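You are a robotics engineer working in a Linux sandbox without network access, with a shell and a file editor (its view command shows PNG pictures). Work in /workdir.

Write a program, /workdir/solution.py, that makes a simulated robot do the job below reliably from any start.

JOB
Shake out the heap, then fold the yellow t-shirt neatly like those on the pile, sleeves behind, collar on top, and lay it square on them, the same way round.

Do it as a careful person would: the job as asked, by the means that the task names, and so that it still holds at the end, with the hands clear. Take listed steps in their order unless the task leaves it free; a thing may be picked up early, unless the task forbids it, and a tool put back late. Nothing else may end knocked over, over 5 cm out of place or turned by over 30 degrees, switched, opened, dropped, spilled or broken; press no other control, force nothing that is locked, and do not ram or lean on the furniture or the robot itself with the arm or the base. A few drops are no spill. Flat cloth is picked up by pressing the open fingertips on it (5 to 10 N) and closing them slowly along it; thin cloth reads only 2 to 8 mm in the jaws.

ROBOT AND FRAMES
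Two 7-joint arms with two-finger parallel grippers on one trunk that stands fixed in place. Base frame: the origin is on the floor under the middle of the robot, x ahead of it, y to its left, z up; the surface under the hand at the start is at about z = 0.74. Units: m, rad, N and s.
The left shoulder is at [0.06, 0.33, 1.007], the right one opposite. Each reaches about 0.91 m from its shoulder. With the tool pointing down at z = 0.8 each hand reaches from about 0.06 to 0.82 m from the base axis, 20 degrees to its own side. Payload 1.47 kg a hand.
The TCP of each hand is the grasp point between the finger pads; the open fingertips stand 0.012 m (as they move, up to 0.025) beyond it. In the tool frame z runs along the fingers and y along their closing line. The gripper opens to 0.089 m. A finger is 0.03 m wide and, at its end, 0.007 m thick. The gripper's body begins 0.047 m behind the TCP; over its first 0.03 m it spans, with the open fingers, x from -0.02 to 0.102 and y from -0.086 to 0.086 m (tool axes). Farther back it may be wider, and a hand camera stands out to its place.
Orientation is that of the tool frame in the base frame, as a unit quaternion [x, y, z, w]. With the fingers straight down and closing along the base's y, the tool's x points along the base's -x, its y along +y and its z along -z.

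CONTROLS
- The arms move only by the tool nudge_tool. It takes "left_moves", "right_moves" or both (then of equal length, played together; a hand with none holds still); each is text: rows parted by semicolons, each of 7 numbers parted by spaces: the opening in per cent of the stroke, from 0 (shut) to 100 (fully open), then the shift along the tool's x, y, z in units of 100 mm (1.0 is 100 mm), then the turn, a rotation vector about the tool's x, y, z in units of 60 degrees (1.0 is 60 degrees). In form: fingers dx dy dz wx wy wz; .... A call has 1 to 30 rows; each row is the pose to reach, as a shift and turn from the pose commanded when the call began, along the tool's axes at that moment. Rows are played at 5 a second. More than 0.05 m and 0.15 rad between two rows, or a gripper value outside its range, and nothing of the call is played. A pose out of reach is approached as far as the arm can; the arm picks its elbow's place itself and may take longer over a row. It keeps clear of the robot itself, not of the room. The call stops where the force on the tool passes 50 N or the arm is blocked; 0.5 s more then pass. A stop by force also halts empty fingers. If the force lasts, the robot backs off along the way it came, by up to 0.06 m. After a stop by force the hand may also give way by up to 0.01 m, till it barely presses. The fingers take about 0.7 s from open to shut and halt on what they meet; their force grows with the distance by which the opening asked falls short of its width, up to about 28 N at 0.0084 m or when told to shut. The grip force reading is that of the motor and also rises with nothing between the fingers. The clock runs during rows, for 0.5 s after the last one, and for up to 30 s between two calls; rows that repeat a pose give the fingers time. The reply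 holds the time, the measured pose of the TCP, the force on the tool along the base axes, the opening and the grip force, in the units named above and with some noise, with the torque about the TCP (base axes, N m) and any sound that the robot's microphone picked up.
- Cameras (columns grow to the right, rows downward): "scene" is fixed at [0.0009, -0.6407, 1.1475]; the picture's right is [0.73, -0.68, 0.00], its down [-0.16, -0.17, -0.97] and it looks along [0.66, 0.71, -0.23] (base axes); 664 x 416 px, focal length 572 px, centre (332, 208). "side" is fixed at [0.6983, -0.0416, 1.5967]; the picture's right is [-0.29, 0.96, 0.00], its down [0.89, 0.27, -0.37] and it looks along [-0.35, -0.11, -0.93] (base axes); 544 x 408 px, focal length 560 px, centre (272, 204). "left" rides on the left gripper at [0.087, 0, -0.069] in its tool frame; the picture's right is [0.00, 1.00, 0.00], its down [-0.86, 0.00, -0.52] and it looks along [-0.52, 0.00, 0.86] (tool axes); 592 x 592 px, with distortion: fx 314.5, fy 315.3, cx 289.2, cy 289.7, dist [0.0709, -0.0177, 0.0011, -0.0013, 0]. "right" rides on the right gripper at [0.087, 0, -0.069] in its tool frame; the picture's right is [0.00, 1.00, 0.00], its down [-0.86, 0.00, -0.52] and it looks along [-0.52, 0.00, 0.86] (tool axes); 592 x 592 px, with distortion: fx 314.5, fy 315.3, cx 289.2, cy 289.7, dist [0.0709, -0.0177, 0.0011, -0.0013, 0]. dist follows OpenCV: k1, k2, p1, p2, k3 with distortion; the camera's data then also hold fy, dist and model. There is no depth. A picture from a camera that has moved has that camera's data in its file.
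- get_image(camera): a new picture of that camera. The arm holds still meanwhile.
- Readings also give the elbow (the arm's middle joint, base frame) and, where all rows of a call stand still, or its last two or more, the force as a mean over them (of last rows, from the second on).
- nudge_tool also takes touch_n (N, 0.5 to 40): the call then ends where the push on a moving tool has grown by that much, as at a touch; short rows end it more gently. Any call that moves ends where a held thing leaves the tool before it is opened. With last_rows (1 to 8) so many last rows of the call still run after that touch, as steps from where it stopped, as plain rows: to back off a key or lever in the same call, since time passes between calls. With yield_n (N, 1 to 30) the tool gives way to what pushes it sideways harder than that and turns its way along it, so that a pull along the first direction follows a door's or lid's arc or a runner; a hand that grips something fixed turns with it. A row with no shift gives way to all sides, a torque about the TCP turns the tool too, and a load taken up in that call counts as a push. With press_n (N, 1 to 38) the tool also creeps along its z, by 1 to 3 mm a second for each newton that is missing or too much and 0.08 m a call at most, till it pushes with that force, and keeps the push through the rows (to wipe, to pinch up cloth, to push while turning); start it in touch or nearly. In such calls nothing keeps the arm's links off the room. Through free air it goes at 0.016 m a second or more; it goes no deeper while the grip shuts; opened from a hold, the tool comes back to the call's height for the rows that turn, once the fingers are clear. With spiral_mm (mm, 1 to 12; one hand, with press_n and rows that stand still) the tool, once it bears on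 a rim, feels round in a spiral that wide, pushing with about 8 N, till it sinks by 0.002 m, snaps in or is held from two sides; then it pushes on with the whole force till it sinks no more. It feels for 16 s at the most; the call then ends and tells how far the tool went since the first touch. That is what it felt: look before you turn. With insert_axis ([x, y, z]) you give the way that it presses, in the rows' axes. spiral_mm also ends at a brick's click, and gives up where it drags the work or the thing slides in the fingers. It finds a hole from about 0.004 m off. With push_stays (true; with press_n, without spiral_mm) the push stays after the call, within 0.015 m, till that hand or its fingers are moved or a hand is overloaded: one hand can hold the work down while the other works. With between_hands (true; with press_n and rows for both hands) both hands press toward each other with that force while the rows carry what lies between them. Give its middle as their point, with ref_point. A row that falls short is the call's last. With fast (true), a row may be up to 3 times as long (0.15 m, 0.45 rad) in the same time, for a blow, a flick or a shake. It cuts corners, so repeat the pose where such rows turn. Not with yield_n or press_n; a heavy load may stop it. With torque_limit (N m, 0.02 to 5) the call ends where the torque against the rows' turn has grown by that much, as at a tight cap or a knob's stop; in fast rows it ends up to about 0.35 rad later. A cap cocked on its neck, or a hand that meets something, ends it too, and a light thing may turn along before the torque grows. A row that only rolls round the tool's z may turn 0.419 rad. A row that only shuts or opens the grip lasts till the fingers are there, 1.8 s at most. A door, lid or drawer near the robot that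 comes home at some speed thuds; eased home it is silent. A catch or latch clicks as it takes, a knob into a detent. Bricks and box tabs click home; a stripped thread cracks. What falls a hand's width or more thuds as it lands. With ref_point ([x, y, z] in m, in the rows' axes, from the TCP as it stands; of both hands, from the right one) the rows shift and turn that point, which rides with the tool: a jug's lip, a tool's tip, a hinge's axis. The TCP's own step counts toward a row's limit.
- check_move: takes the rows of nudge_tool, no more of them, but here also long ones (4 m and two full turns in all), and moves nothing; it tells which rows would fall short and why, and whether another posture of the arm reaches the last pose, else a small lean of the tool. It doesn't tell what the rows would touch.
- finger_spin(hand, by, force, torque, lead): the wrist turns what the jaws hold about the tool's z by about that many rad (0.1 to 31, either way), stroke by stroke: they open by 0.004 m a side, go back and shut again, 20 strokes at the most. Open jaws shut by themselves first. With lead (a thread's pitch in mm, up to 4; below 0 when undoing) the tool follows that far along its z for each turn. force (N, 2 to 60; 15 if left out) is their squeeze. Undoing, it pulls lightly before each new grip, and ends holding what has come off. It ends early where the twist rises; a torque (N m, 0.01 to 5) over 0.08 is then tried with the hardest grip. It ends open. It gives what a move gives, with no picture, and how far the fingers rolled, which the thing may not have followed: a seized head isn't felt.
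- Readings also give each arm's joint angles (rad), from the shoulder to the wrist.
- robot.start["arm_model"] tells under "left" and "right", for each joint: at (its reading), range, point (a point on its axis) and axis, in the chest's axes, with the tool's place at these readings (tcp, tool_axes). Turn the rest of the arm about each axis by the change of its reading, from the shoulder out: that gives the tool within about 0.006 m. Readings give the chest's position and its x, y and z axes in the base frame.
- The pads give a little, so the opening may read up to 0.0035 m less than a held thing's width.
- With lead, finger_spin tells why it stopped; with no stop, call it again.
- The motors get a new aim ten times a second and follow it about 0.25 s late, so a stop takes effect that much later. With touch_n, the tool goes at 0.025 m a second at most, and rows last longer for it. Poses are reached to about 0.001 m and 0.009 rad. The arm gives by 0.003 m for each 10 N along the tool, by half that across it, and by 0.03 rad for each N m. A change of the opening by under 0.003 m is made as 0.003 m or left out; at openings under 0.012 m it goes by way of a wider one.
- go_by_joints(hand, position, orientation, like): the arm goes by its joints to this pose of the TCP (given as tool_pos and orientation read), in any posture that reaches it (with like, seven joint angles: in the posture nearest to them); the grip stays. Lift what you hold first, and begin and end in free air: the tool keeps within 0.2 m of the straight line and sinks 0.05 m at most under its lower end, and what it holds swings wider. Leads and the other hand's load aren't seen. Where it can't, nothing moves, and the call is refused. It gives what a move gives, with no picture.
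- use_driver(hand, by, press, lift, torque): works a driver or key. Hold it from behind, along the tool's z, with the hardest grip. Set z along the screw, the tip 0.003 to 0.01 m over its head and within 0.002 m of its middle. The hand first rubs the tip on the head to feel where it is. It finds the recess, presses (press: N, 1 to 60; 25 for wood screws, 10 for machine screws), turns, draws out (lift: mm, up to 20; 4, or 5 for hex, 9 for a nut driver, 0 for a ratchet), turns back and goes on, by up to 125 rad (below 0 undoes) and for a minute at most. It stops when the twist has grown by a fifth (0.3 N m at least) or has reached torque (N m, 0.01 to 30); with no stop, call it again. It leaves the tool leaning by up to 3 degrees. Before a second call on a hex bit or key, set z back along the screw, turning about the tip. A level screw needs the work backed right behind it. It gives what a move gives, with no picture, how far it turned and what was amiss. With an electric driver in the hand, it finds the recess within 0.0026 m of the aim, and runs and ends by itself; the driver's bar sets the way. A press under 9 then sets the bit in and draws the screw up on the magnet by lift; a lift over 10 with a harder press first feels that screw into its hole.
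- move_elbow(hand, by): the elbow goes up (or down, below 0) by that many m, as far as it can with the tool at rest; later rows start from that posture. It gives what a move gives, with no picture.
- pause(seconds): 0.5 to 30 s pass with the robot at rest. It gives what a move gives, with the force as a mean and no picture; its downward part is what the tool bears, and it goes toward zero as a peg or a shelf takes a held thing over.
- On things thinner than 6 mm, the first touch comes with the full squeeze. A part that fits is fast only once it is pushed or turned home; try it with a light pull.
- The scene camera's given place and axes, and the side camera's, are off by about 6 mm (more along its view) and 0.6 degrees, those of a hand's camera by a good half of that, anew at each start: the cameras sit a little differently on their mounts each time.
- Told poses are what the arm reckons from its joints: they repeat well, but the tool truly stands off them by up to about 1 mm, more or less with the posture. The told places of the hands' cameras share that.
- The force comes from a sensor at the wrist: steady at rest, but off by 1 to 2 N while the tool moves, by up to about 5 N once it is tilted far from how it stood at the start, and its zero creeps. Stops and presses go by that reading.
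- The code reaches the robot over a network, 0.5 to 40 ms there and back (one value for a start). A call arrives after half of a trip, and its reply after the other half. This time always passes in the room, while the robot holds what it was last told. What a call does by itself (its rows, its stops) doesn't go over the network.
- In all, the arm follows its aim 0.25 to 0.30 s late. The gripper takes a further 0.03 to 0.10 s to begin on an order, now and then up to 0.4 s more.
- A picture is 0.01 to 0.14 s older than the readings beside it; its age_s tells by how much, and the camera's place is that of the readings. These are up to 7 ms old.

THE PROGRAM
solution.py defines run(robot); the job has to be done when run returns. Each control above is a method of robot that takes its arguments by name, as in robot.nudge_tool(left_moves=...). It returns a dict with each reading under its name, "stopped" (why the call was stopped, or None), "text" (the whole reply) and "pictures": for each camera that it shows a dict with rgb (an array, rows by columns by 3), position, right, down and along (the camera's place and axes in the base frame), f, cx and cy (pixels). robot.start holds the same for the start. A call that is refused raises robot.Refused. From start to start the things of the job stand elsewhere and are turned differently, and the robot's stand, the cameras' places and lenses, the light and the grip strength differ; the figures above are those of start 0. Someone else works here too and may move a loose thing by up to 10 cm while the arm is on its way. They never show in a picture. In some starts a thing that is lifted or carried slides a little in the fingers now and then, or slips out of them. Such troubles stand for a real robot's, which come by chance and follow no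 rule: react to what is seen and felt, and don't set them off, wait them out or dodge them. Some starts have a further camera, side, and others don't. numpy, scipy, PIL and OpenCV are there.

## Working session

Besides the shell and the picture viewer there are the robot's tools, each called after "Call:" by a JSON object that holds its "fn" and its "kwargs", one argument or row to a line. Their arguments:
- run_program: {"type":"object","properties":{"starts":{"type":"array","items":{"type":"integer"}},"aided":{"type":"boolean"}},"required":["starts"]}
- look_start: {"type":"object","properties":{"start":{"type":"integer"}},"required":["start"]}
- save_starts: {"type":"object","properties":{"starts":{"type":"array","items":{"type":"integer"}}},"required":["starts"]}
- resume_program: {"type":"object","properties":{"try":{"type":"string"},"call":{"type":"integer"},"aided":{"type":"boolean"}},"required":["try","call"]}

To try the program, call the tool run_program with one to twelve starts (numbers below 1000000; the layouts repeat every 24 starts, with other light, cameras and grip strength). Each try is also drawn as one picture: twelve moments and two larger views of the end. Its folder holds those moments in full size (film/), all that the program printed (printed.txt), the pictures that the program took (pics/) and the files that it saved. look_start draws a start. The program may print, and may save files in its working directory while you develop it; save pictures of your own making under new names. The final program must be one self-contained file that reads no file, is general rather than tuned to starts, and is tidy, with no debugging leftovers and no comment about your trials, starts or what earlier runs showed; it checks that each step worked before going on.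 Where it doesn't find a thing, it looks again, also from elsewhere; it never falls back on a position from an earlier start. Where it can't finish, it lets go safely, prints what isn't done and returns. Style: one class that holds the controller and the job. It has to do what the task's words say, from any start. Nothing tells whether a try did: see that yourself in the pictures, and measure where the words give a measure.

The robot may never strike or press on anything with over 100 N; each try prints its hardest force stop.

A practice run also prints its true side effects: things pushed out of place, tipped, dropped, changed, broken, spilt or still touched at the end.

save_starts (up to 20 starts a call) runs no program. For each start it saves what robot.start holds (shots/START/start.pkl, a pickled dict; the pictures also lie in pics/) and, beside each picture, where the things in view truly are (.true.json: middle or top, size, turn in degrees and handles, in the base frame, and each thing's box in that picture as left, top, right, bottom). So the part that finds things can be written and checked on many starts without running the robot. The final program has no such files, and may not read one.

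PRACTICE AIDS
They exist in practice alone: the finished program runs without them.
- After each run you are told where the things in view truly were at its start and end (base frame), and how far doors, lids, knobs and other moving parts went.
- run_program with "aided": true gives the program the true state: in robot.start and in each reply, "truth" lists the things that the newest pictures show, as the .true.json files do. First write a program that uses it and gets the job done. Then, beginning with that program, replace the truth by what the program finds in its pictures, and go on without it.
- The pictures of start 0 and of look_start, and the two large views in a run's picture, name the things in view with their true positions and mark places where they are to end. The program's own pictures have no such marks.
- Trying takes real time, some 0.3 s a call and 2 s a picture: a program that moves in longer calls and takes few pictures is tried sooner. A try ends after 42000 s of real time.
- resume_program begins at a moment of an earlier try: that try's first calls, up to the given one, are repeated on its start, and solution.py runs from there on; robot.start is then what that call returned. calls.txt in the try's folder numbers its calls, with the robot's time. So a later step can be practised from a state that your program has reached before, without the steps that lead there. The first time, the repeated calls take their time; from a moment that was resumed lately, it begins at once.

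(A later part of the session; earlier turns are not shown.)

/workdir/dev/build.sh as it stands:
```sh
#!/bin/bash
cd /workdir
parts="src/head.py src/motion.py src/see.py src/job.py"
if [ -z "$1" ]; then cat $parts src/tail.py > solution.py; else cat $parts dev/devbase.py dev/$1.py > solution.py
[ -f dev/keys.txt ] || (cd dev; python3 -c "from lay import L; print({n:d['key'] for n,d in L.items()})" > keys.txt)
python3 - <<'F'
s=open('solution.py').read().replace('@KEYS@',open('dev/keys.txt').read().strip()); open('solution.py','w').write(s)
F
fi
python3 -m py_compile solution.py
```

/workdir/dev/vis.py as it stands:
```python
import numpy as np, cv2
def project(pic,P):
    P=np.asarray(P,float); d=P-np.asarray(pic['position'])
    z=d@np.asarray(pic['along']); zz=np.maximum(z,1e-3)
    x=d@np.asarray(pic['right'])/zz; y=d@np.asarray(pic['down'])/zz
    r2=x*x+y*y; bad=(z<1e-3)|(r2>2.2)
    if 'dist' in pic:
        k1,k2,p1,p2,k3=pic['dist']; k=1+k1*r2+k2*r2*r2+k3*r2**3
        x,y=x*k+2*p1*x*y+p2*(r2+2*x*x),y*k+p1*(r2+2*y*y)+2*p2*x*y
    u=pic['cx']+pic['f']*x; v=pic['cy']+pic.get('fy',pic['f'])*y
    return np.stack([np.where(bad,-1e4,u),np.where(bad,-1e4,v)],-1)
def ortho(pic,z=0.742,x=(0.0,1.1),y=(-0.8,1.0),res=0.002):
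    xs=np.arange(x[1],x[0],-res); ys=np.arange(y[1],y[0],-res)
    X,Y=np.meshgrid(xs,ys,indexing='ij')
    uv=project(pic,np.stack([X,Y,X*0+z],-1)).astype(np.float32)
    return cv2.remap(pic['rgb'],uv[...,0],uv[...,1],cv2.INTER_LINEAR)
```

```bash
cd /workdir && bash dev/build.sh && python3 -m py_compile solution.py && cp solution.py dev/clean_034.py && wc solution.py && diff dev/clean_026.py solution.py | head -400
```

```text
 1131  8027 67429 solution.py
26a27
> PIVOT = 0.06            # drawn aside by one hand, the packet turns about a point this far before its fold
708c709
<         return (0.24 < min(distances) and max(distances) < 0.85 and np.linalg.norm(left - right) > 0.21
---
>         return (0.24 < min(distances) and max(distances) < 0.865 and np.linalg.norm(left - right) > 0.21
716a718,722
>     def either_way(self, pairs):
>         """Each pair of corners for the left and the right hand, first as they lie and then the other way round."""
>         pairs = [sorted(two, key=lambda corner: -corner.place @ self.across(self.area.up)) for two in pairs]
>         return [two for pair in pairs for two in (pair, pair[::-1])]
> 
726c732
<         return pairs
---
>         return self.either_way(pairs)
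733,736c739,749
<     def shake_by_corners(self, pairs, misses):
<         """Lift the shirt by the first of these pairs of corners that is in reach, stretch it, shake it and lay it down."""
<         pairs = [sorted(two, key=lambda corner: -corner.place @ self.across(self.area.up)) for two in pairs]
<         pairs = [two for pair in pairs for two in (pair, pair[::-1]) if self.can_take(two[0].place, two[1].place)]
---
>     def shoulder_pairs(self, shirt, face_up):
>         """The shoulders, farther out and farther in, for the left and the right hand such that the shirt is then laid on its face."""
>         side = -1 if face_up else 1
>         return self.edge_pairs(shirt, [((along, side * out), (along, -side * out)) for along, out in ((0.6, 1), (1, 0.6))])
> 
>     def shake_by_corners(self, pairs, misses, repeats):
>         """Lift the shirt by one of these pairs of corners, stretch it, shake it and lay it down.
> 
>         The first pair in reach is taken; a later one after missed pinches, or after shakes that changed nothing.
>         """
>         pairs = [two for two in pairs if self.can_take(two[0].place, two[1].place)]
741c754
<         left, right = pairs[misses // 2 % len(pairs)]
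---
>         left, right = pairs[(misses // 2 + repeats) % len(pairs)]
793c806
<         shakes = lays = misses = 0
---
>         shakes = lays = misses = repeats = 0
803c816,818
<                     pairs = self.edge_pairs(shirt, [((-1, side), (0.4, side)) for side in (1, -1)]) + self.corner_pairs(True)
---
>                     sides = self.edge_pairs(shirt, [((-1, side), (0.4, side)) for side in (1, -1)])
>                     shoulders = self.shoulder_pairs(shirt, face_up) if shirt.up @ self.area.up < 0.7 else []
>                     pairs = shoulders + self.either_way(sides) + self.corner_pairs(True)
805c820
<                     pairs = self.edge_pairs(shirt, [((0.6, 1), (0.6, -1)), ((1, 0.6), (1, -0.6))]) + self.corner_pairs(False)
---
>                     pairs = self.either_way(self.shoulder_pairs(shirt, face_up)) + self.corner_pairs(False)
814c829
<                 done = self.shake_by_corners(pairs, misses)
---
>                 done = self.shake_by_corners(pairs, misses, repeats)
818a834
>             before = self.mask
819a836,838
>             if done:
>                 unchanged = (before & self.mask).sum() > 0.85 * (before | self.mask).sum()
>                 repeats = repeats + 1 if pairs and unchanged else 0
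1020,1025c1039,1048
<     def landing_shift(self, goal, half, along):
<         """How far to the left of its place on the pile the packet has to be set down for both hands to reach."""
<         def cost(shift):
<             far = max(np.linalg.norm(self.in_frame(goal, along, shift + SIDE[hand] * half) - SHOULDER[hand][:2]) for hand in HANDS)
<             return 10 * max(far - 0.885, 0) + abs(shift)
<         return min(np.arange(-5, 6) / 100, key=cost)
---
>     def landing_place(self, goal, half, along):
>         """Where the packet is set down: its place on the pile, swung aside as far as both hands need to reach it."""
>         def swung(turn):
>             up = self.heading(self.bearing(goal.up) + turn)
>             return SimpleNamespace(origin=goal.origin + PIVOT * (up - goal.up), up=up, turn=turn)
> 
>         def cost(frame):
>             far = max(np.linalg.norm(self.in_frame(frame, along, SIDE[hand] * half) - SHOULDER[hand][:2]) for hand in HANDS)
>             return 50 * max(far - 0.885, 0) + abs(frame.turn)
>         return min(map(swung, np.arange(-22, 23) / 100), key=cost)
1028c1051
<         """Carry the packet by its sides and lay it on the pile, the fold first."""
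---
>         """Carry the packet by its sides and lay it on the pile, the fold first; where it lands aside, one hand draws it home."""
1043,1044c1066
<         shift = self.landing_shift(goal, half, drop)
<         goal.origin += shift * left
---
>         landing = self.landing_place(goal, half, drop)
1047,1049c1069,1071
<         self.carry(self.pair(goal, half, [(0.4 * drop, top + drop + 0.02)], PITCH), 0.2, 2)
<         self.carry(self.pair(goal, half, [(0.45 * drop, top + 0.85 * drop), (0.75 * drop, top + 0.55 * drop),
<                                           (0.97 * drop, top + 0.035), (drop, top + 0.021)], PITCH), 0.1)
---
>         self.carry(self.pair(landing, half, [(0.4 * drop, top + drop + 0.02)], PITCH), 0.2, 2)
>         self.carry(self.pair(landing, half, [(0.45 * drop, top + 0.85 * drop), (0.75 * drop, top + 0.55 * drop),
>                                              (0.97 * drop, top + 0.035), (drop, top + 0.021)], PITCH), 0.1)
1051,1052c1073,1074
<         if shift:
<             free, holder = HANDS if shift > 0 else HANDS[::-1]
---
>         if landing.turn:
>             free, holder = HANDS if landing.turn > 0 else HANDS[::-1]
1054c1076
<             self.carry({holder: [self.shifted(holder, np.r_[-shift * left, 0.0])]}, 0.05)
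---
>             self.carry({holder: self.pair(goal, half, [(drop, top + 0.021)], PITCH)[holder]}, 0.05)
```

Call:
{"fn": "run_program", "kwargs": {
  "starts": [773,774,775,776,777,778,779,780,781,782,783,784]
}}

```text
start 773: the program ran to its end; ended at 282 s after 154 calls; force stops 0; side effects: none; picture: runs/034_start773/film.png
truly, at the start (base frame, m): yellow painting t-shirt middle [0.483, 0.07, 0.772], its own corners (two of the hem, then the upper outer ends) [[0.562, 0.063, 0.741], [0.489, 0.066, 0.741], [0.448, 0.175, 0.741], [0.526, -0.014, 0.741]], the middle of its top edge [0.403, 0.105, 0.745], 21% lying open
truly, at the end (base frame, m): yellow painting t-shirt middle [0.7, -0.175, 0.796], its own corners (two of the hem, then the upper outer ends) [[0.777, -0.17, 0.794], [0.762, -0.215, 0.789], [0.701, -0.163, 0.792], [0.704, -0.175, 0.805]], the middle of its top edge [0.807, -0.206, 0.783], 27% lying open; white wavy ring middle [0.54, -0.418, 0.745], turned -38.0 degrees; orange wavy ring middle [0.54, -0.543, 0.745], turned -97.0 degrees

start 774: the program ran to its end; ended at 302 s after 168 calls; force stops 0; side effects: none; picture: runs/034_start774/film.png
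truly, at the start (base frame, m): yellow painting t-shirt middle [0.581, 0.128, 0.772], its own corners (two of the hem, then the upper outer ends) [[0.657, 0.152, 0.741], [0.589, 0.127, 0.741], [0.51, 0.213, 0.741], [0.653, 0.067, 0.741]], the middle of its top edge [0.495, 0.13, 0.745], 20% lying open; folded yellow t-shirt middle [0.713, -0.176, 0.771], turned -92.0 degrees; folded yellow t-shirt middle [0.723, -0.175, 0.75], turned -95.0 degrees; white wavy ring middle [0.64, -0.367, 0.745], turned -38.0 degrees
truly, at the end (base frame, m): yellow painting t-shirt middle [0.699, -0.174, 0.797], its own corners (two of the hem, then the upper outer ends) [[0.764, -0.15, 0.799], [0.768, -0.199, 0.794], [0.697, -0.228, 0.79], [0.676, -0.128, 0.795]], the middle of its top edge [0.816, -0.172, 0.783], 27% lying open

start 775: the program ran to its end; ended at 309 s after 167 calls; force stops 0; side effects: none; picture: runs/034_start775/film.png
truly, at the start (base frame, m): yellow painting t-shirt middle [0.461, -0.027, 0.772], its own corners (two of the hem, then the upper outer ends) [[0.539, -0.035, 0.741], [0.467, -0.031, 0.741], [0.428, 0.079, 0.741], [0.502, -0.111, 0.741]], the middle of its top edge [0.382, 0.009, 0.745], 21% lying open; folded yellow t-shirt middle [0.655, -0.275, 0.771], turned -92.0 degrees; folded yellow t-shirt middle [0.665, -0.274, 0.75], turned -95.0 degrees; white wavy ring middle [0.54, -0.517, 0.745], turned -38.0 degrees
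truly, at the end (base frame, m): yellow painting t-shirt middle [0.638, -0.278, 0.795], its own corners (two of the hem, then the upper outer ends) [[0.711, -0.26, 0.792], [0.707, -0.315, 0.79], [0.639, -0.304, 0.793], [0.665, -0.32, 0.797]], the middle of its top edge [0.744, -0.288, 0.783], 27% lying open; white wavy ring middle [0.54, -0.517, 0.745], turned -38.0 degrees

start 776: the program ran to its end; ended at 338 s after 184 calls; force stops 0; side effects: none; picture: runs/034_start776/film.png
truly, at the start (base frame, m): yellow painting t-shirt middle [0.565, 0.359, 0.772], its own corners (two of the hem, then the upper outer ends) [[0.643, 0.375, 0.741], [0.573, 0.357, 0.741], [0.502, 0.45, 0.741], [0.631, 0.291, 0.741]], the middle of its top edge [0.479, 0.369, 0.745], 20% lying open; folded yellow t-shirt middle [0.538, 0.064, 0.771], turned -69.0 degrees; folded yellow t-shirt middle [0.546, 0.072, 0.75], turned -72.0 degrees; white wavy ring middle [0.59, -0.168, 0.745], turned -38.0 degrees; white wavy ring middle [0.71, -0.167, 0.745], turned -83.0 degrees
truly, at the end (base frame, m): yellow painting t-shirt middle [0.52, 0.063, 0.795], its own corners (two of the hem, then the upper outer ends) [[0.591, 0.119, 0.792], [0.599, 0.063, 0.792], [0.558, -0.015, 0.8], [0.523, 0.062, 0.79]], the middle of its top edge [0.625, 0.108, 0.783], 27% lying open; orange wavy ring middle [0.59, -0.293, 0.745], turned -97.0 degrees

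start 777: the program ran to its end; ended at 284 s after 154 calls; force stops 0; side effects: none; picture: runs/034_start777/film.png
truly, at the start (base frame, m): yellow painting t-shirt middle [0.579, -0.049, 0.772], its own corners (two of the hem, then the upper outer ends) [[0.655, -0.027, 0.741], [0.586, -0.051, 0.741], [0.509, 0.037, 0.741], [0.65, -0.112, 0.741]], the middle of its top edge [0.493, -0.045, 0.745], 20% lying open; folded yellow t-shirt middle [0.559, -0.308, 0.771], turned -75.0 degrees; folded yellow t-shirt middle [0.569, -0.295, 0.75], turned -78.0 degrees; white wavy ring middle [0.54, -0.517, 0.745], turned -38.0 degrees
truly, at the end (base frame, m): yellow painting t-shirt middle [0.544, -0.31, 0.796], its own corners (two of the hem, then the upper outer ends) [[0.618, -0.268, 0.795], [0.627, -0.312, 0.791], [0.532, -0.351, 0.792], [0.525, -0.289, 0.798]], the middle of its top edge [0.658, -0.284, 0.783], 26% lying open; white wavy ring middle [0.54, -0.517, 0.745], turned -38.0 degrees; folded yellow t-shirt middle [0.559, -0.308, 0.771], turned -75.0 degrees; folded yellow t-shirt middle [0.569, -0.295, 0.75], turned -78.0 degrees

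start 778: the program ran to its end; ended at 294 s after 166 calls; force stops 0; side effects: none; picture: runs/034_start778/film.png
truly, at the start (base frame, m): yellow painting t-shirt middle [0.463, 0.297, 0.772], its own corners (two of the hem, then the upper outer ends) [[0.54, 0.278, 0.741], [0.469, 0.292, 0.741], [0.446, 0.406, 0.741], [0.493, 0.207, 0.741]], the middle of its top edge [0.39, 0.344, 0.745], 20% lying open; folded yellow t-shirt middle [0.602, 0.001, 0.771], turned -100.0 degrees; folded yellow t-shirt middle [0.612, -0.002, 0.75], turned -102.0 degrees; white wavy ring middle [0.54, -0.218, 0.745], turned -38.0 degrees; white wavy ring middle [0.66, -0.217, 0.745], turned -83.0 degrees
truly, at the end (base frame, m): yellow painting t-shirt middle [0.59, 0.001, 0.795], its own corners (two of the hem, then the upper outer ends) [[0.665, 0.01, 0.79], [0.661, -0.048, 0.79], [0.596, -0.043, 0.792], [0.584, -0.026, 0.787]], the middle of its top edge [0.704, -0.014, 0.783], 28% lying open; orange wavy ring middle [0.54, -0.343, 0.745], turned -97.0 degrees; white wavy ring middle [0.54, -0.218, 0.745], turned -38.0 degrees; basket floor middle [0.605, -0.483, 0.76], turned -90.0 degrees

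start 779: the program ran to its end; ended at 312 s after 170 calls; force stops 0; side effects: none; picture: runs/034_start779/film.png
truly, at the start (base frame, m): yellow painting t-shirt middle [0.529, -0.003, 0.772], its own corners (two of the hem, then the upper outer ends) [[0.608, -0.001, 0.741], [0.535, -0.007, 0.741], [0.483, 0.097, 0.741], [0.581, -0.082, 0.741]], the middle of its top edge [0.446, 0.022, 0.745], 21% lying open; folded yellow t-shirt middle [0.59, -0.236, 0.771], turned -73.0 degrees; folded yellow t-shirt middle [0.599, -0.225, 0.75], turned -76.0 degrees
truly, at the end (base frame, m): yellow painting t-shirt middle [0.578, -0.239, 0.795], its own corners (two of the hem, then the upper outer ends) [[0.635, -0.181, 0.791], [0.651, -0.245, 0.79], [0.593, -0.282, 0.793], [0.558, -0.21, 0.793]], the middle of its top edge [0.676, -0.212, 0.783], 27% lying open; folded yellow t-shirt middle [0.59, -0.236, 0.771], turned -73.0 degrees; white wavy ring middle [0.59, -0.468, 0.745], turned -38.0 degrees; folded yellow t-shirt middle [0.599, -0.225, 0.75], turned -76.0 degrees

start 780: the program ran to its end; ended at 318 s after 166 calls; force stops 0; side effects: none; picture: runs/034_start780/film.png
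truly, at the start (base frame, m): yellow painting t-shirt middle [0.63, -0.202, 0.772], its own corners (two of the hem, then the upper outer ends) [[0.706, -0.224, 0.741], [0.635, -0.207, 0.741], [0.617, -0.092, 0.741], [0.656, -0.293, 0.741]], the middle of its top edge [0.559, -0.152, 0.745], 20% lying open
truly, at the end (base frame, m): yellow painting t-shirt middle [0.628, -0.443, 0.795], its own corners (two of the hem, then the upper outer ends) [[0.692, -0.401, 0.793], [0.695, -0.448, 0.791], [0.642, -0.456, 0.79], [0.634, -0.438, 0.799]], the middle of its top edge [0.714, -0.405, 0.783], 27% lying open; white wavy ring middle [0.59, -0.667, 0.745], turned -38.0 degrees

start 781: the program ran to its end; ended at 292 s after 160 calls; force stops 0; side effects: none; picture: runs/034_start781/film.png
truly, at the start (base frame, m): yellow painting t-shirt middle [0.56, -0.118, 0.772], its own corners (two of the hem, then the upper outer ends) [[0.637, -0.099, 0.741], [0.567, -0.121, 0.741], [0.493, -0.031, 0.741], [0.628, -0.184, 0.741]], the middle of its top edge [0.473, -0.112, 0.745], 20% lying open; folded yellow t-shirt middle [0.592, -0.341, 0.771], turned -105.0 degrees; folded yellow t-shirt middle [0.601, -0.34, 0.75], turned -107.0 degrees
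truly, at the end (base frame, m): yellow painting t-shirt middle [0.578, -0.333, 0.797], its own corners (two of the hem, then the upper outer ends) [[0.641, -0.32, 0.791], [0.621, -0.379, 0.79], [0.578, -0.359, 0.794], [0.608, -0.285, 0.791]], the middle of its top edge [0.658, -0.368, 0.783], 27% lying open; folded yellow t-shirt middle [0.592, -0.341, 0.771], turned -105.0 degrees

start 782: the program ran to its end; ended at 313 s after 169 calls; force stops 0; side effects: none; picture: runs/034_start782/film.png
truly, at the start (base frame, m): yellow painting t-shirt middle [0.596, 0.123, 0.772], its own corners (two of the hem, then the upper outer ends) [[0.671, 0.098, 0.741], [0.601, 0.117, 0.741], [0.586, 0.233, 0.741], [0.618, 0.031, 0.741]], the middle of its top edge [0.526, 0.174, 0.745], 21% lying open; folded yellow t-shirt middle [0.762, -0.161, 0.771], turned -61.0 degrees; folded yellow t-shirt middle [0.768, -0.157, 0.75], turned -64.0 degrees; white wavy ring middle [0.59, -0.367, 0.745], turned -38.0 degrees; white wavy ring middle [0.71, -0.367, 0.745], turned -83.0 degrees
truly, at the end (base frame, m): yellow painting t-shirt middle [0.753, -0.165, 0.796], its own corners (two of the hem, then the upper outer ends) [[0.811, -0.106, 0.796], [0.824, -0.149, 0.796], [0.767, -0.21, 0.793], [0.759, -0.153, 0.8]], the middle of its top edge [0.854, -0.113, 0.783], 27% lying open; white wavy ring middle [0.59, -0.367, 0.745], turned -38.0 degrees; orange wavy ring middle [0.59, -0.492, 0.745], turned -97.0 degrees

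start 783: the program ran to its end; ended at 292 s after 161 calls; force stops 0; side effects: none; picture: runs/034_start783/film.png
truly, at the start (base frame, m): yellow painting t-shirt middle [0.457, -0.018, 0.772], its own corners (two of the hem, then the upper outer ends) [[0.532, -0.046, 0.741], [0.462, -0.024, 0.741], [0.453, 0.092, 0.741], [0.476, -0.111, 0.741]], the middle of its top edge [0.39, 0.036, 0.745], 20% lying open; folded yellow t-shirt middle [0.656, -0.321, 0.771], turned -89.0 degrees; folded yellow t-shirt middle [0.666, -0.316, 0.75], turned -91.0 degrees; white wavy ring middle [0.54, -0.517, 0.745], turned -38.0 degrees
truly, at the end (base frame, m): yellow painting t-shirt middle [0.648, -0.326, 0.795], its own corners (two of the hem, then the upper outer ends) [[0.721, -0.284, 0.79], [0.724, -0.363, 0.791], [0.658, -0.363, 0.793], [0.649, -0.295, 0.793]], the middle of its top edge [0.761, -0.316, 0.783], 27% lying open; white wavy ring middle [0.54, -0.517, 0.745], turned -38.0 degrees; orange wavy ring middle [0.54, -0.642, 0.745], turned -97.0 degrees

start 784: the program ran to its end; ended at 320 s after 183 calls; force stops 0; side effects: none; picture: runs/034_start784/film.png
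truly, at the start (base frame, m): yellow painting t-shirt middle [0.587, -0.023, 0.772], its own corners (two of the hem, then the upper outer ends) [[0.658, 0.013, 0.741], [0.594, -0.023, 0.741], [0.502, 0.049, 0.741], [0.668, -0.072, 0.741]], the middle of its top edge [0.501, -0.035, 0.745], 20% lying open; folded yellow t-shirt middle [0.58, -0.237, 0.771], turned -72.0 degrees; folded yellow t-shirt middle [0.589, -0.226, 0.75], turned -75.0 degrees; white wavy ring middle [0.59, -0.468, 0.745], turned -38.0 degrees
truly, at the end (base frame, m): yellow painting t-shirt middle [0.565, -0.243, 0.795], its own corners (two of the hem, then the upper outer ends) [[0.618, -0.17, 0.794], [0.643, -0.238, 0.798], [0.56, -0.23, 0.786], [0.587, -0.265, 0.798]], the middle of its top edge [0.667, -0.21, 0.783], 27% lying open; folded yellow t-shirt middle [0.58, -0.237, 0.771], turned -72.0 degrees
```

```bash
cd /workdir && cmp solution.py dev/clean_034.py && cat dev/ev.py && python3 dev/ev.py 034; ls runs/034_start773 runs/034_start773/film
```

```text
# ev.py run [starts]: end states of clean runs, in the frame of the pile as seen just before
import sys,glob,re,json; sys.path.insert(0,'/workdir/dev')
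import numpy as np, cv2
from vis import ortho; from mont import mont
from types import SimpleNamespace as NS
src=''.join(open('/workdir/src/%s.py'%n).read() for n in('head','motion','see','job')); G={}; exec(src,G)
S=G['ShirtFolder']; CELL=G['CELL']; px=440
def pic(f):
    p={k:(np.array(v) if isinstance(v,list) else v) for k,v in json.load(open(f)).items()}; p['rgb']=cv2.imread(f[:-4]+'png')[:,:,::-1].copy(); return p
run=sys.argv[1]; ims=[]
for n in sys.argv[2:] or sorted((re.findall(r'\d+$',d)[0] for d in glob.glob(f'/workdir/runs/{run}_*')),key=int):
    fs=sorted(glob.glob(f'/workdir/runs/{run}_start{n}/pics/*_right.json')); a,b=pic(fs[-2]),pic(fs[-1])
    s=S.__new__(S); s.near_edge,s.left_edge=0.2,1.0
    ps=s.find_pile(s.plan(a,0.782))
    if not ps: print(n,'no pile'); continue
    s.pile=P=min(ps,key=lambda p:np.linalg.norm(p.centre-a['position'][:2])); c=P.centre; ang=np.degrees(s.bearing(P.up))
    v=s.plan(b,0.795); m=[k for k in s.blobs(v.cloth,0.018) if s.sample(k,c)][0]; F=NS(origin=c,up=P.up)
    o=s.to_frame(F,s.outline(m)); mark,sq=s.find_print(v,m); mk=s.to_frame(F,mark)-s.to_frame(F,P.mark)
    pts=s.places(v.printed&m); deg=cv2.minAreaRect(pts.astype(np.float32))[2]
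    print(n,'pics',len(fs),'beyond nominal: collar %.3f fold %.3f left %.3f right %.3f'%(o[:,0].max()-.1145,-o[:,0].min()-.1145,o[:,1].max()-.0945,-o[:,1].min()-.0945),'print off %.3f %.3f fill %.2f ang %.0f'%(*mk,sq,(deg-ang+45)%90-45))
    R=0.22; res=0.3/px; o=ortho(b,0.795,(c[0]-R,c[0]+R),(c[1]-R,c[1]+R),res)[:,:,::-1].copy(); h=o.shape[0]/2
    M=cv2.getRotationMatrix2D((h,h),-ang,1); M[:,2]+=px/2-h; o=cv2.warpAffine(o,M,(px,px),flags=cv2.INTER_CUBIC)
    g=cv2.cvtColor(o,cv2.COLOR_BGR2LAB); g[...,0]=cv2.createCLAHE(1.5,(3,3)).apply(g[...,0]); o=cv2.cvtColor(g,cv2.COLOR_LAB2BGR)
    w,h=0.0945/res,0.1145/res; cv2.rectangle(o,(int(px/2-w),int(px/2-h)),(int(px/2+w),int(px/2+h)),(0,0,255),1)
    cv2.putText(o,n,(5,14),0,0.5,(0,0,255),1); ims.append(o)
mont(ims,'/workdir/v/m.png',4,px)
773 pics 7 beyond nominal: collar 0.001 fold 0.004 left -0.000 right -0.001 print off 0.014 -0.001 fill 0.90 ang 1
774 pics 7 beyond nominal: collar -0.000 fold 0.001 left -0.004 right 0.014 print off 0.015 0.003 fill 0.82 ang -3
775 pics 7 beyond nominal: collar -0.005 fold 0.008 left -0.000 right 0.006 print off 0.014 -0.004 fill 0.89 ang -4
776 pics 7 beyond nominal: collar 0.000 fold 0.006 left -0.000 right 0.004 print off 0.008 0.010 fill 0.90 ang 0
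777 pics 7 beyond nominal: collar 0.003 fold 0.003 left -0.002 right 0.001 print off 0.012 0.005 fill 0.91 ang -1
778 pics 7 beyond nominal: collar 0.006 fold 0.003 left 0.000 right 0.005 print off 0.012 -0.003 fill 0.92 ang 3
779 pics 7 beyond nominal: collar 0.001 fold 0.004 left 0.008 right 0.008 print off 0.019 0.002 fill 0.91 ang -4
780 pics 7 beyond nominal: collar 0.005 fold 0.002 left 0.005 right -0.001 print off 0.020 0.009 fill 0.85 ang -4
781 pics 7 beyond nominal: collar -0.003 fold 0.009 left 0.007 right 0.006 print off 0.023 -0.002 fill 0.91 ang -1
782 pics 7 beyond nominal: collar 0.002 fold -0.000 left 0.004 right 0.004 print off 0.016 0.006 fill 0.91 ang -1
783 pics 7 beyond nominal: collar 0.007 fold -0.001 left -0.001 right 0.011 print off 0.019 -0.004 fill 0.92 ang 4
784 pics 7 beyond nominal: collar -0.007 fold 0.004 left 0.003 right 0.006 print off 0.005 -0.003 fill 0.91 ang 2
runs/034_start773:
calls.txt
film
film.png
pics
printed.txt
solution.py

runs/034_start773/film:
00_0s.png
01_21s.png
02_40s.png
03_59s.png
04_80s.png
05_98s.png
06_123s.png
07_147s.png
08_176s.png
09_209s.png
10_247s.png
11_282s.png
```

View /workdir/v/m.png

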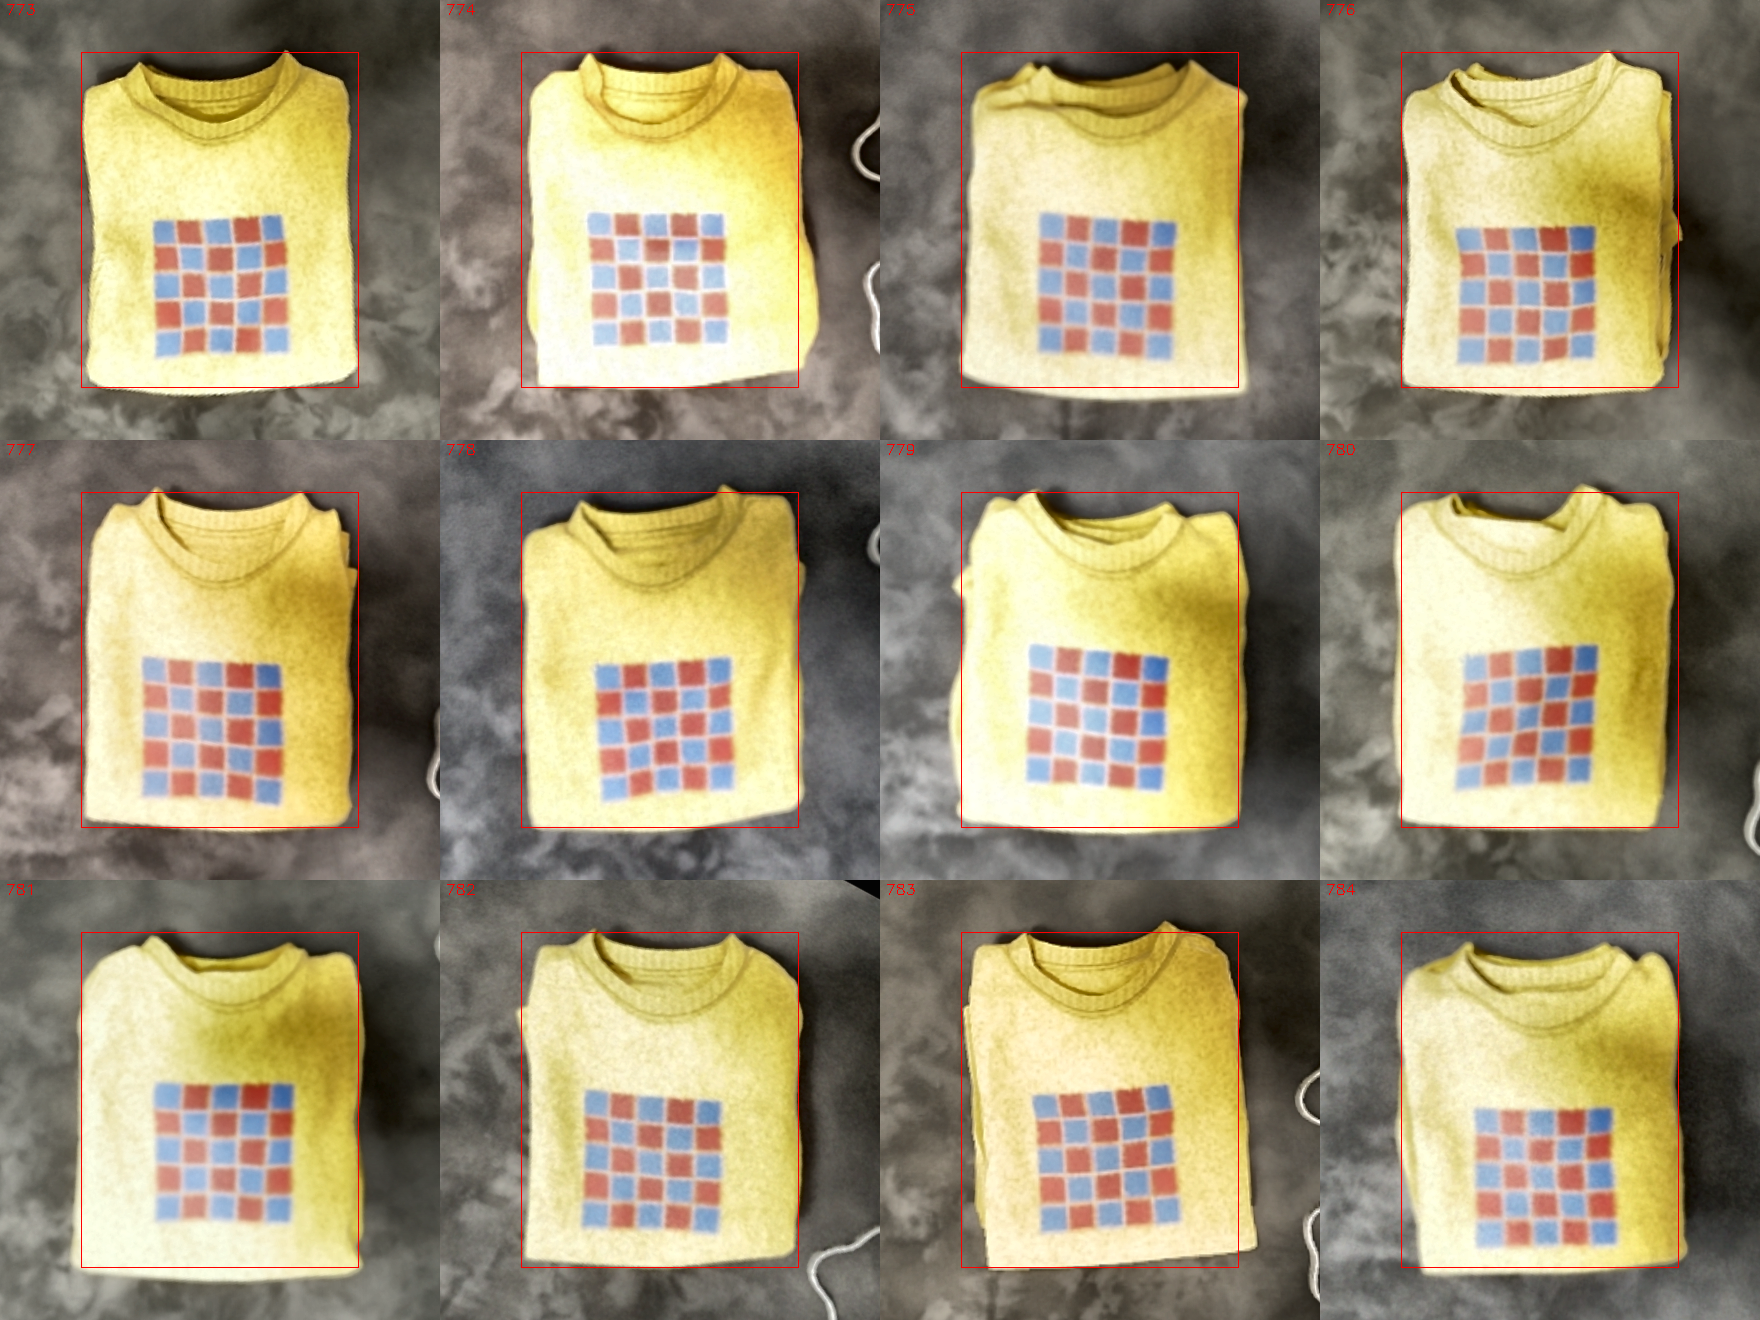

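```bash
cd /workdir && for d in runs/034_start*; do echo "== $d"; cat $d/printed.txt; cmp $d/solution.py solution.py; grep -ci -E "stopped|slip|left the|thud" $d/calls.txt; done; head -5 runs/034_start774/calls.txt | cut -c1-300
```

```text
== runs/034_start773
0
== runs/034_start774
0
== runs/034_start775
0
== runs/034_start776
0
== runs/034_start777
0
== runs/034_start778
0
== runs/034_start779
0
== runs/034_start780
0
== runs/034_start781
0
== runs/034_start782
0
== runs/034_start783
0
== runs/034_start784
0
1 3.8 s go_by_joints
2 7.8 s go_by_joints
3 9.1 s nudge_tool
4 9.1 s get_image
5 9.1 s get_image
```

View /workdir/runs/034_start774/film.png

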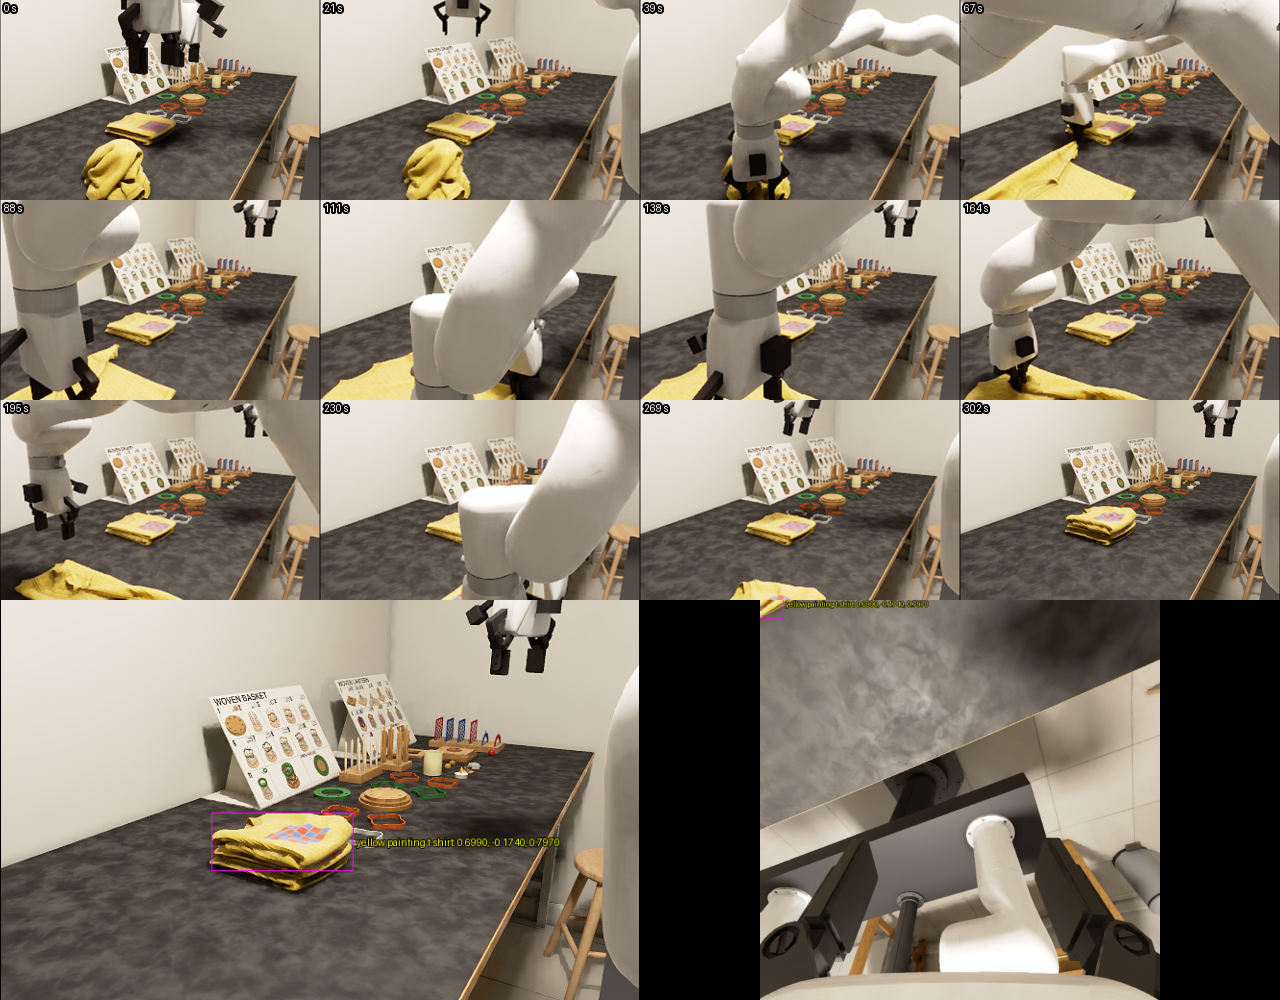

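```bash
cd /workdir && grep -n -i -E "open\(|imwrite|imread|pickle|truth|debug|np\.save|np\.load|start [0-9]|trial|earlier run|TODO|^import|^from|^class|^def |print\(" solution.py; echo; grep -n "#" solution.py | cut -c1-190; echo; sed -n '/def stack/,$p' solution.py
```

```text
2:import itertools
3:from types import SimpleNamespace
5:import cv2
6:import numpy as np
7:from scipy.spatial.transform import Rotation
45:class ShirtFolder:
423:    def find_print(self, view, mask):
435:        mark, squareness = self.find_print(self.view, mask)
997:        mark, squareness = self.find_print(self.view, self.mask)
1085:                mark, squareness = self.find_print(view, mask)
1113:                print(f'This round failed: {trouble}.')
1125:            print(f'Not done: {trouble}.')
1130:def run(robot):

14:TIP = 0.0245            # from the TCP to the ends of the nearly shut fingers
15:WRIST = 0.272           # from the fingertips back to the wrist
16:WRIST_OFFSET = 0.076    # the wrist joint stands this far beside the tool's axis
17:ARM = 0.635             # the greatest distance from shoulder to wrist that is used
18:ROLL = 2.5              # the greatest turn of the hand from its camera facing away from the shoulder
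19:STROKE = 0.00089        # the gap for each per cent of opening
20:SPAN = 0.068            # from the middle of the strip to each hand that takes a shoulder, at most
21:ENDS = np.array([0.21, 0.79])   # dragged at one of these shares of its length, the strip turns about the other
22:OVERLAP = 0.074         # the shoulders are carried this far beyond the hem, as the fold's bend takes up cloth
23:LOFT = 0.012            # the pile is this much longer and wider than its top
24:CATCH = 0.042           # how much of the packet's side each hand gathers
25:SHARE = 0.57            # where the packet is held, as a share of its length from the fold
26:PITCH = 0.2             # how far the hands tip the carried packet toward its fold
27:PIVOT = 0.06            # drawn aside by one hand, the packet turns about a point this far before its fold
28:HOVER = 0.87            # the fingertips cross the table at this height at least
29:QUICK = 0.6             # the speed in free air
30:CELL = 0.002            # plan views: the size of a cell and the corner of cell (0, 0)
34:# Where the hands' cameras look over the table from: x, y to each side, and a shift of both.
36:# The path of a fold: the share of the way and the height as a share of its length.
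38:# The path that lays the hanging shirt out: the place along the working area and the height.
40:# The part of a hand's picture that the open gripper leaves free, in shares of width and height.
66:    # ---- geometry ----
137:    # ---- motion ----
226:    # ---- sight ----
452:    # ---- looking ----
557:    # ---- handling cloth ----
690:    # ---- shaking out ----
841:    # ---- folding ----
1001:    # ---- stacking ----
1099:    # ---- the job ----

    def stack(self, packet):
        """Carry the packet by its sides and lay it on the pile, the fold first; where it lands aside, one hand draws it home."""
        for attempt in range(3):
            self.check_packet(packet)
            self.look_at_pile()
            drop = SHARE * packet.length
            sides = self.take_sides(packet, drop, attempt)
            if sides:
                break
            packet = self.look_at_packet(self.in_frame(packet, 0.12), packet.up)
        else:
            raise RuntimeError('the folded shirt would not be taken')
        pile, top, left = self.pile, self.pile_top, self.across(self.pile.up)
        half, middle = (sides['left'] - sides['right']) / 2 + 0.01, (sides['left'] + sides['right']) / 2
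        start = SimpleNamespace(origin=self.in_frame(packet, 0.0, middle), up=packet.up)
        goal = SimpleNamespace(origin=pile.centre - packet.length / 2 * pile.up + middle * left, up=pile.up)
        landing = self.landing_place(goal, half, drop)
        self.carry(self.pair(start, half, [(drop - 0.004, TABLE + 0.04), (0.75 * drop, TABLE + 0.6 * drop),
                                           (0.5 * drop, top + drop + 0.03)], PITCH), 0.15)
        self.carry(self.pair(landing, half, [(0.4 * drop, top + drop + 0.02)], PITCH), 0.2, 2)
        self.carry(self.pair(landing, half, [(0.45 * drop, top + 0.85 * drop), (0.75 * drop, top + 0.55 * drop),
                                             (0.97 * drop, top + 0.035), (drop, top + 0.021)], PITCH), 0.1)
        away = {hand: 0.03 * SIDE[hand] * left for hand in HANDS}
        if landing.turn:
            free, holder = HANDS if landing.turn > 0 else HANDS[::-1]
            self.let_go([free], away, 40.0)
            self.carry({holder: self.pair(goal, half, [(drop, top + 0.021)], PITCH)[holder]}, 0.05)
        self.let_go([hand for hand in HANDS if self.aim[hand][6] < 1], away, 40.0)

    def lies_square(self):
        """Whether, from above, no cloth stands out far beyond the pile and the print on top is where the pile has it."""
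        pile = self.pile
        view = self.view_from('right', pile.centre, 1.22, 0.25, self.pile_top + 0.013)
        for mask in self.blobs(view.cloth, 0.018):
            if self.sample(mask, pile.centre):
                mark, squareness = self.find_print(view, mask)
                beyond = np.abs((self.outline(mask) - pile.centre) @ np.c_[pile.up, self.across(pile.up)]) - [pile.length / 2, pile.width / 2]
                return beyond.max() < LOFT / 2 + 0.024 and squareness > 0.76 and np.linalg.norm(mark - pile.mark) < 0.035
        return False

    def take_off(self):
        """Lift the shirt off the pile again."""
        for along in (-0.03, 0.0, 0.03):
            grip = self.grip('right', self.pile.centre + along * self.pile.up, self.pile.up, anchor=0.0)
            if self.take({'right': grip}, self.pile_top - TABLE + 0.025):
                self.carry({'right': [self.shifted('right', UP * 0.42)]})
                return
        raise LookupError('the shirt is on the pile, but not square on it')

    # ---- the job ----

    def fold_and_stack(self, place):
        for rounds_left in (2, 1, 0):
            try:
                strip = self.bring_in_reach(self.fold_sides(self.spread(place)))
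                self.stack(self.turn_round(self.fold_half(strip)))
                if self.lies_square():
                    return
                if not rounds_left:
                    raise LookupError('the shirt is on the pile, but not square on it')
                self.take_off()
                raise RuntimeError('the shirt did not lie square on the pile')
            except RuntimeError as trouble:
                print(f'This round failed: {trouble}.')
                self.put_down()
                place = self.in_frame(self.area, 0.2)
        raise LookupError('the shirt is not folded and not on the pile')

    def work(self):
        try:
            place = self.locate(self.survey())
            self.calibrate('right', self.pile.centre, 1.2, self.pile_top)
            self.look_at_pile()
            self.fold_and_stack(place)
        except (LookupError, self.robot.Refused) as trouble:
            print(f'Not done: {trouble}.')
            self.put_down()
        self.travel({hand: self.parked(hand) for hand in HANDS})


def run(robot):
    ShirtFolder(robot).work()
```

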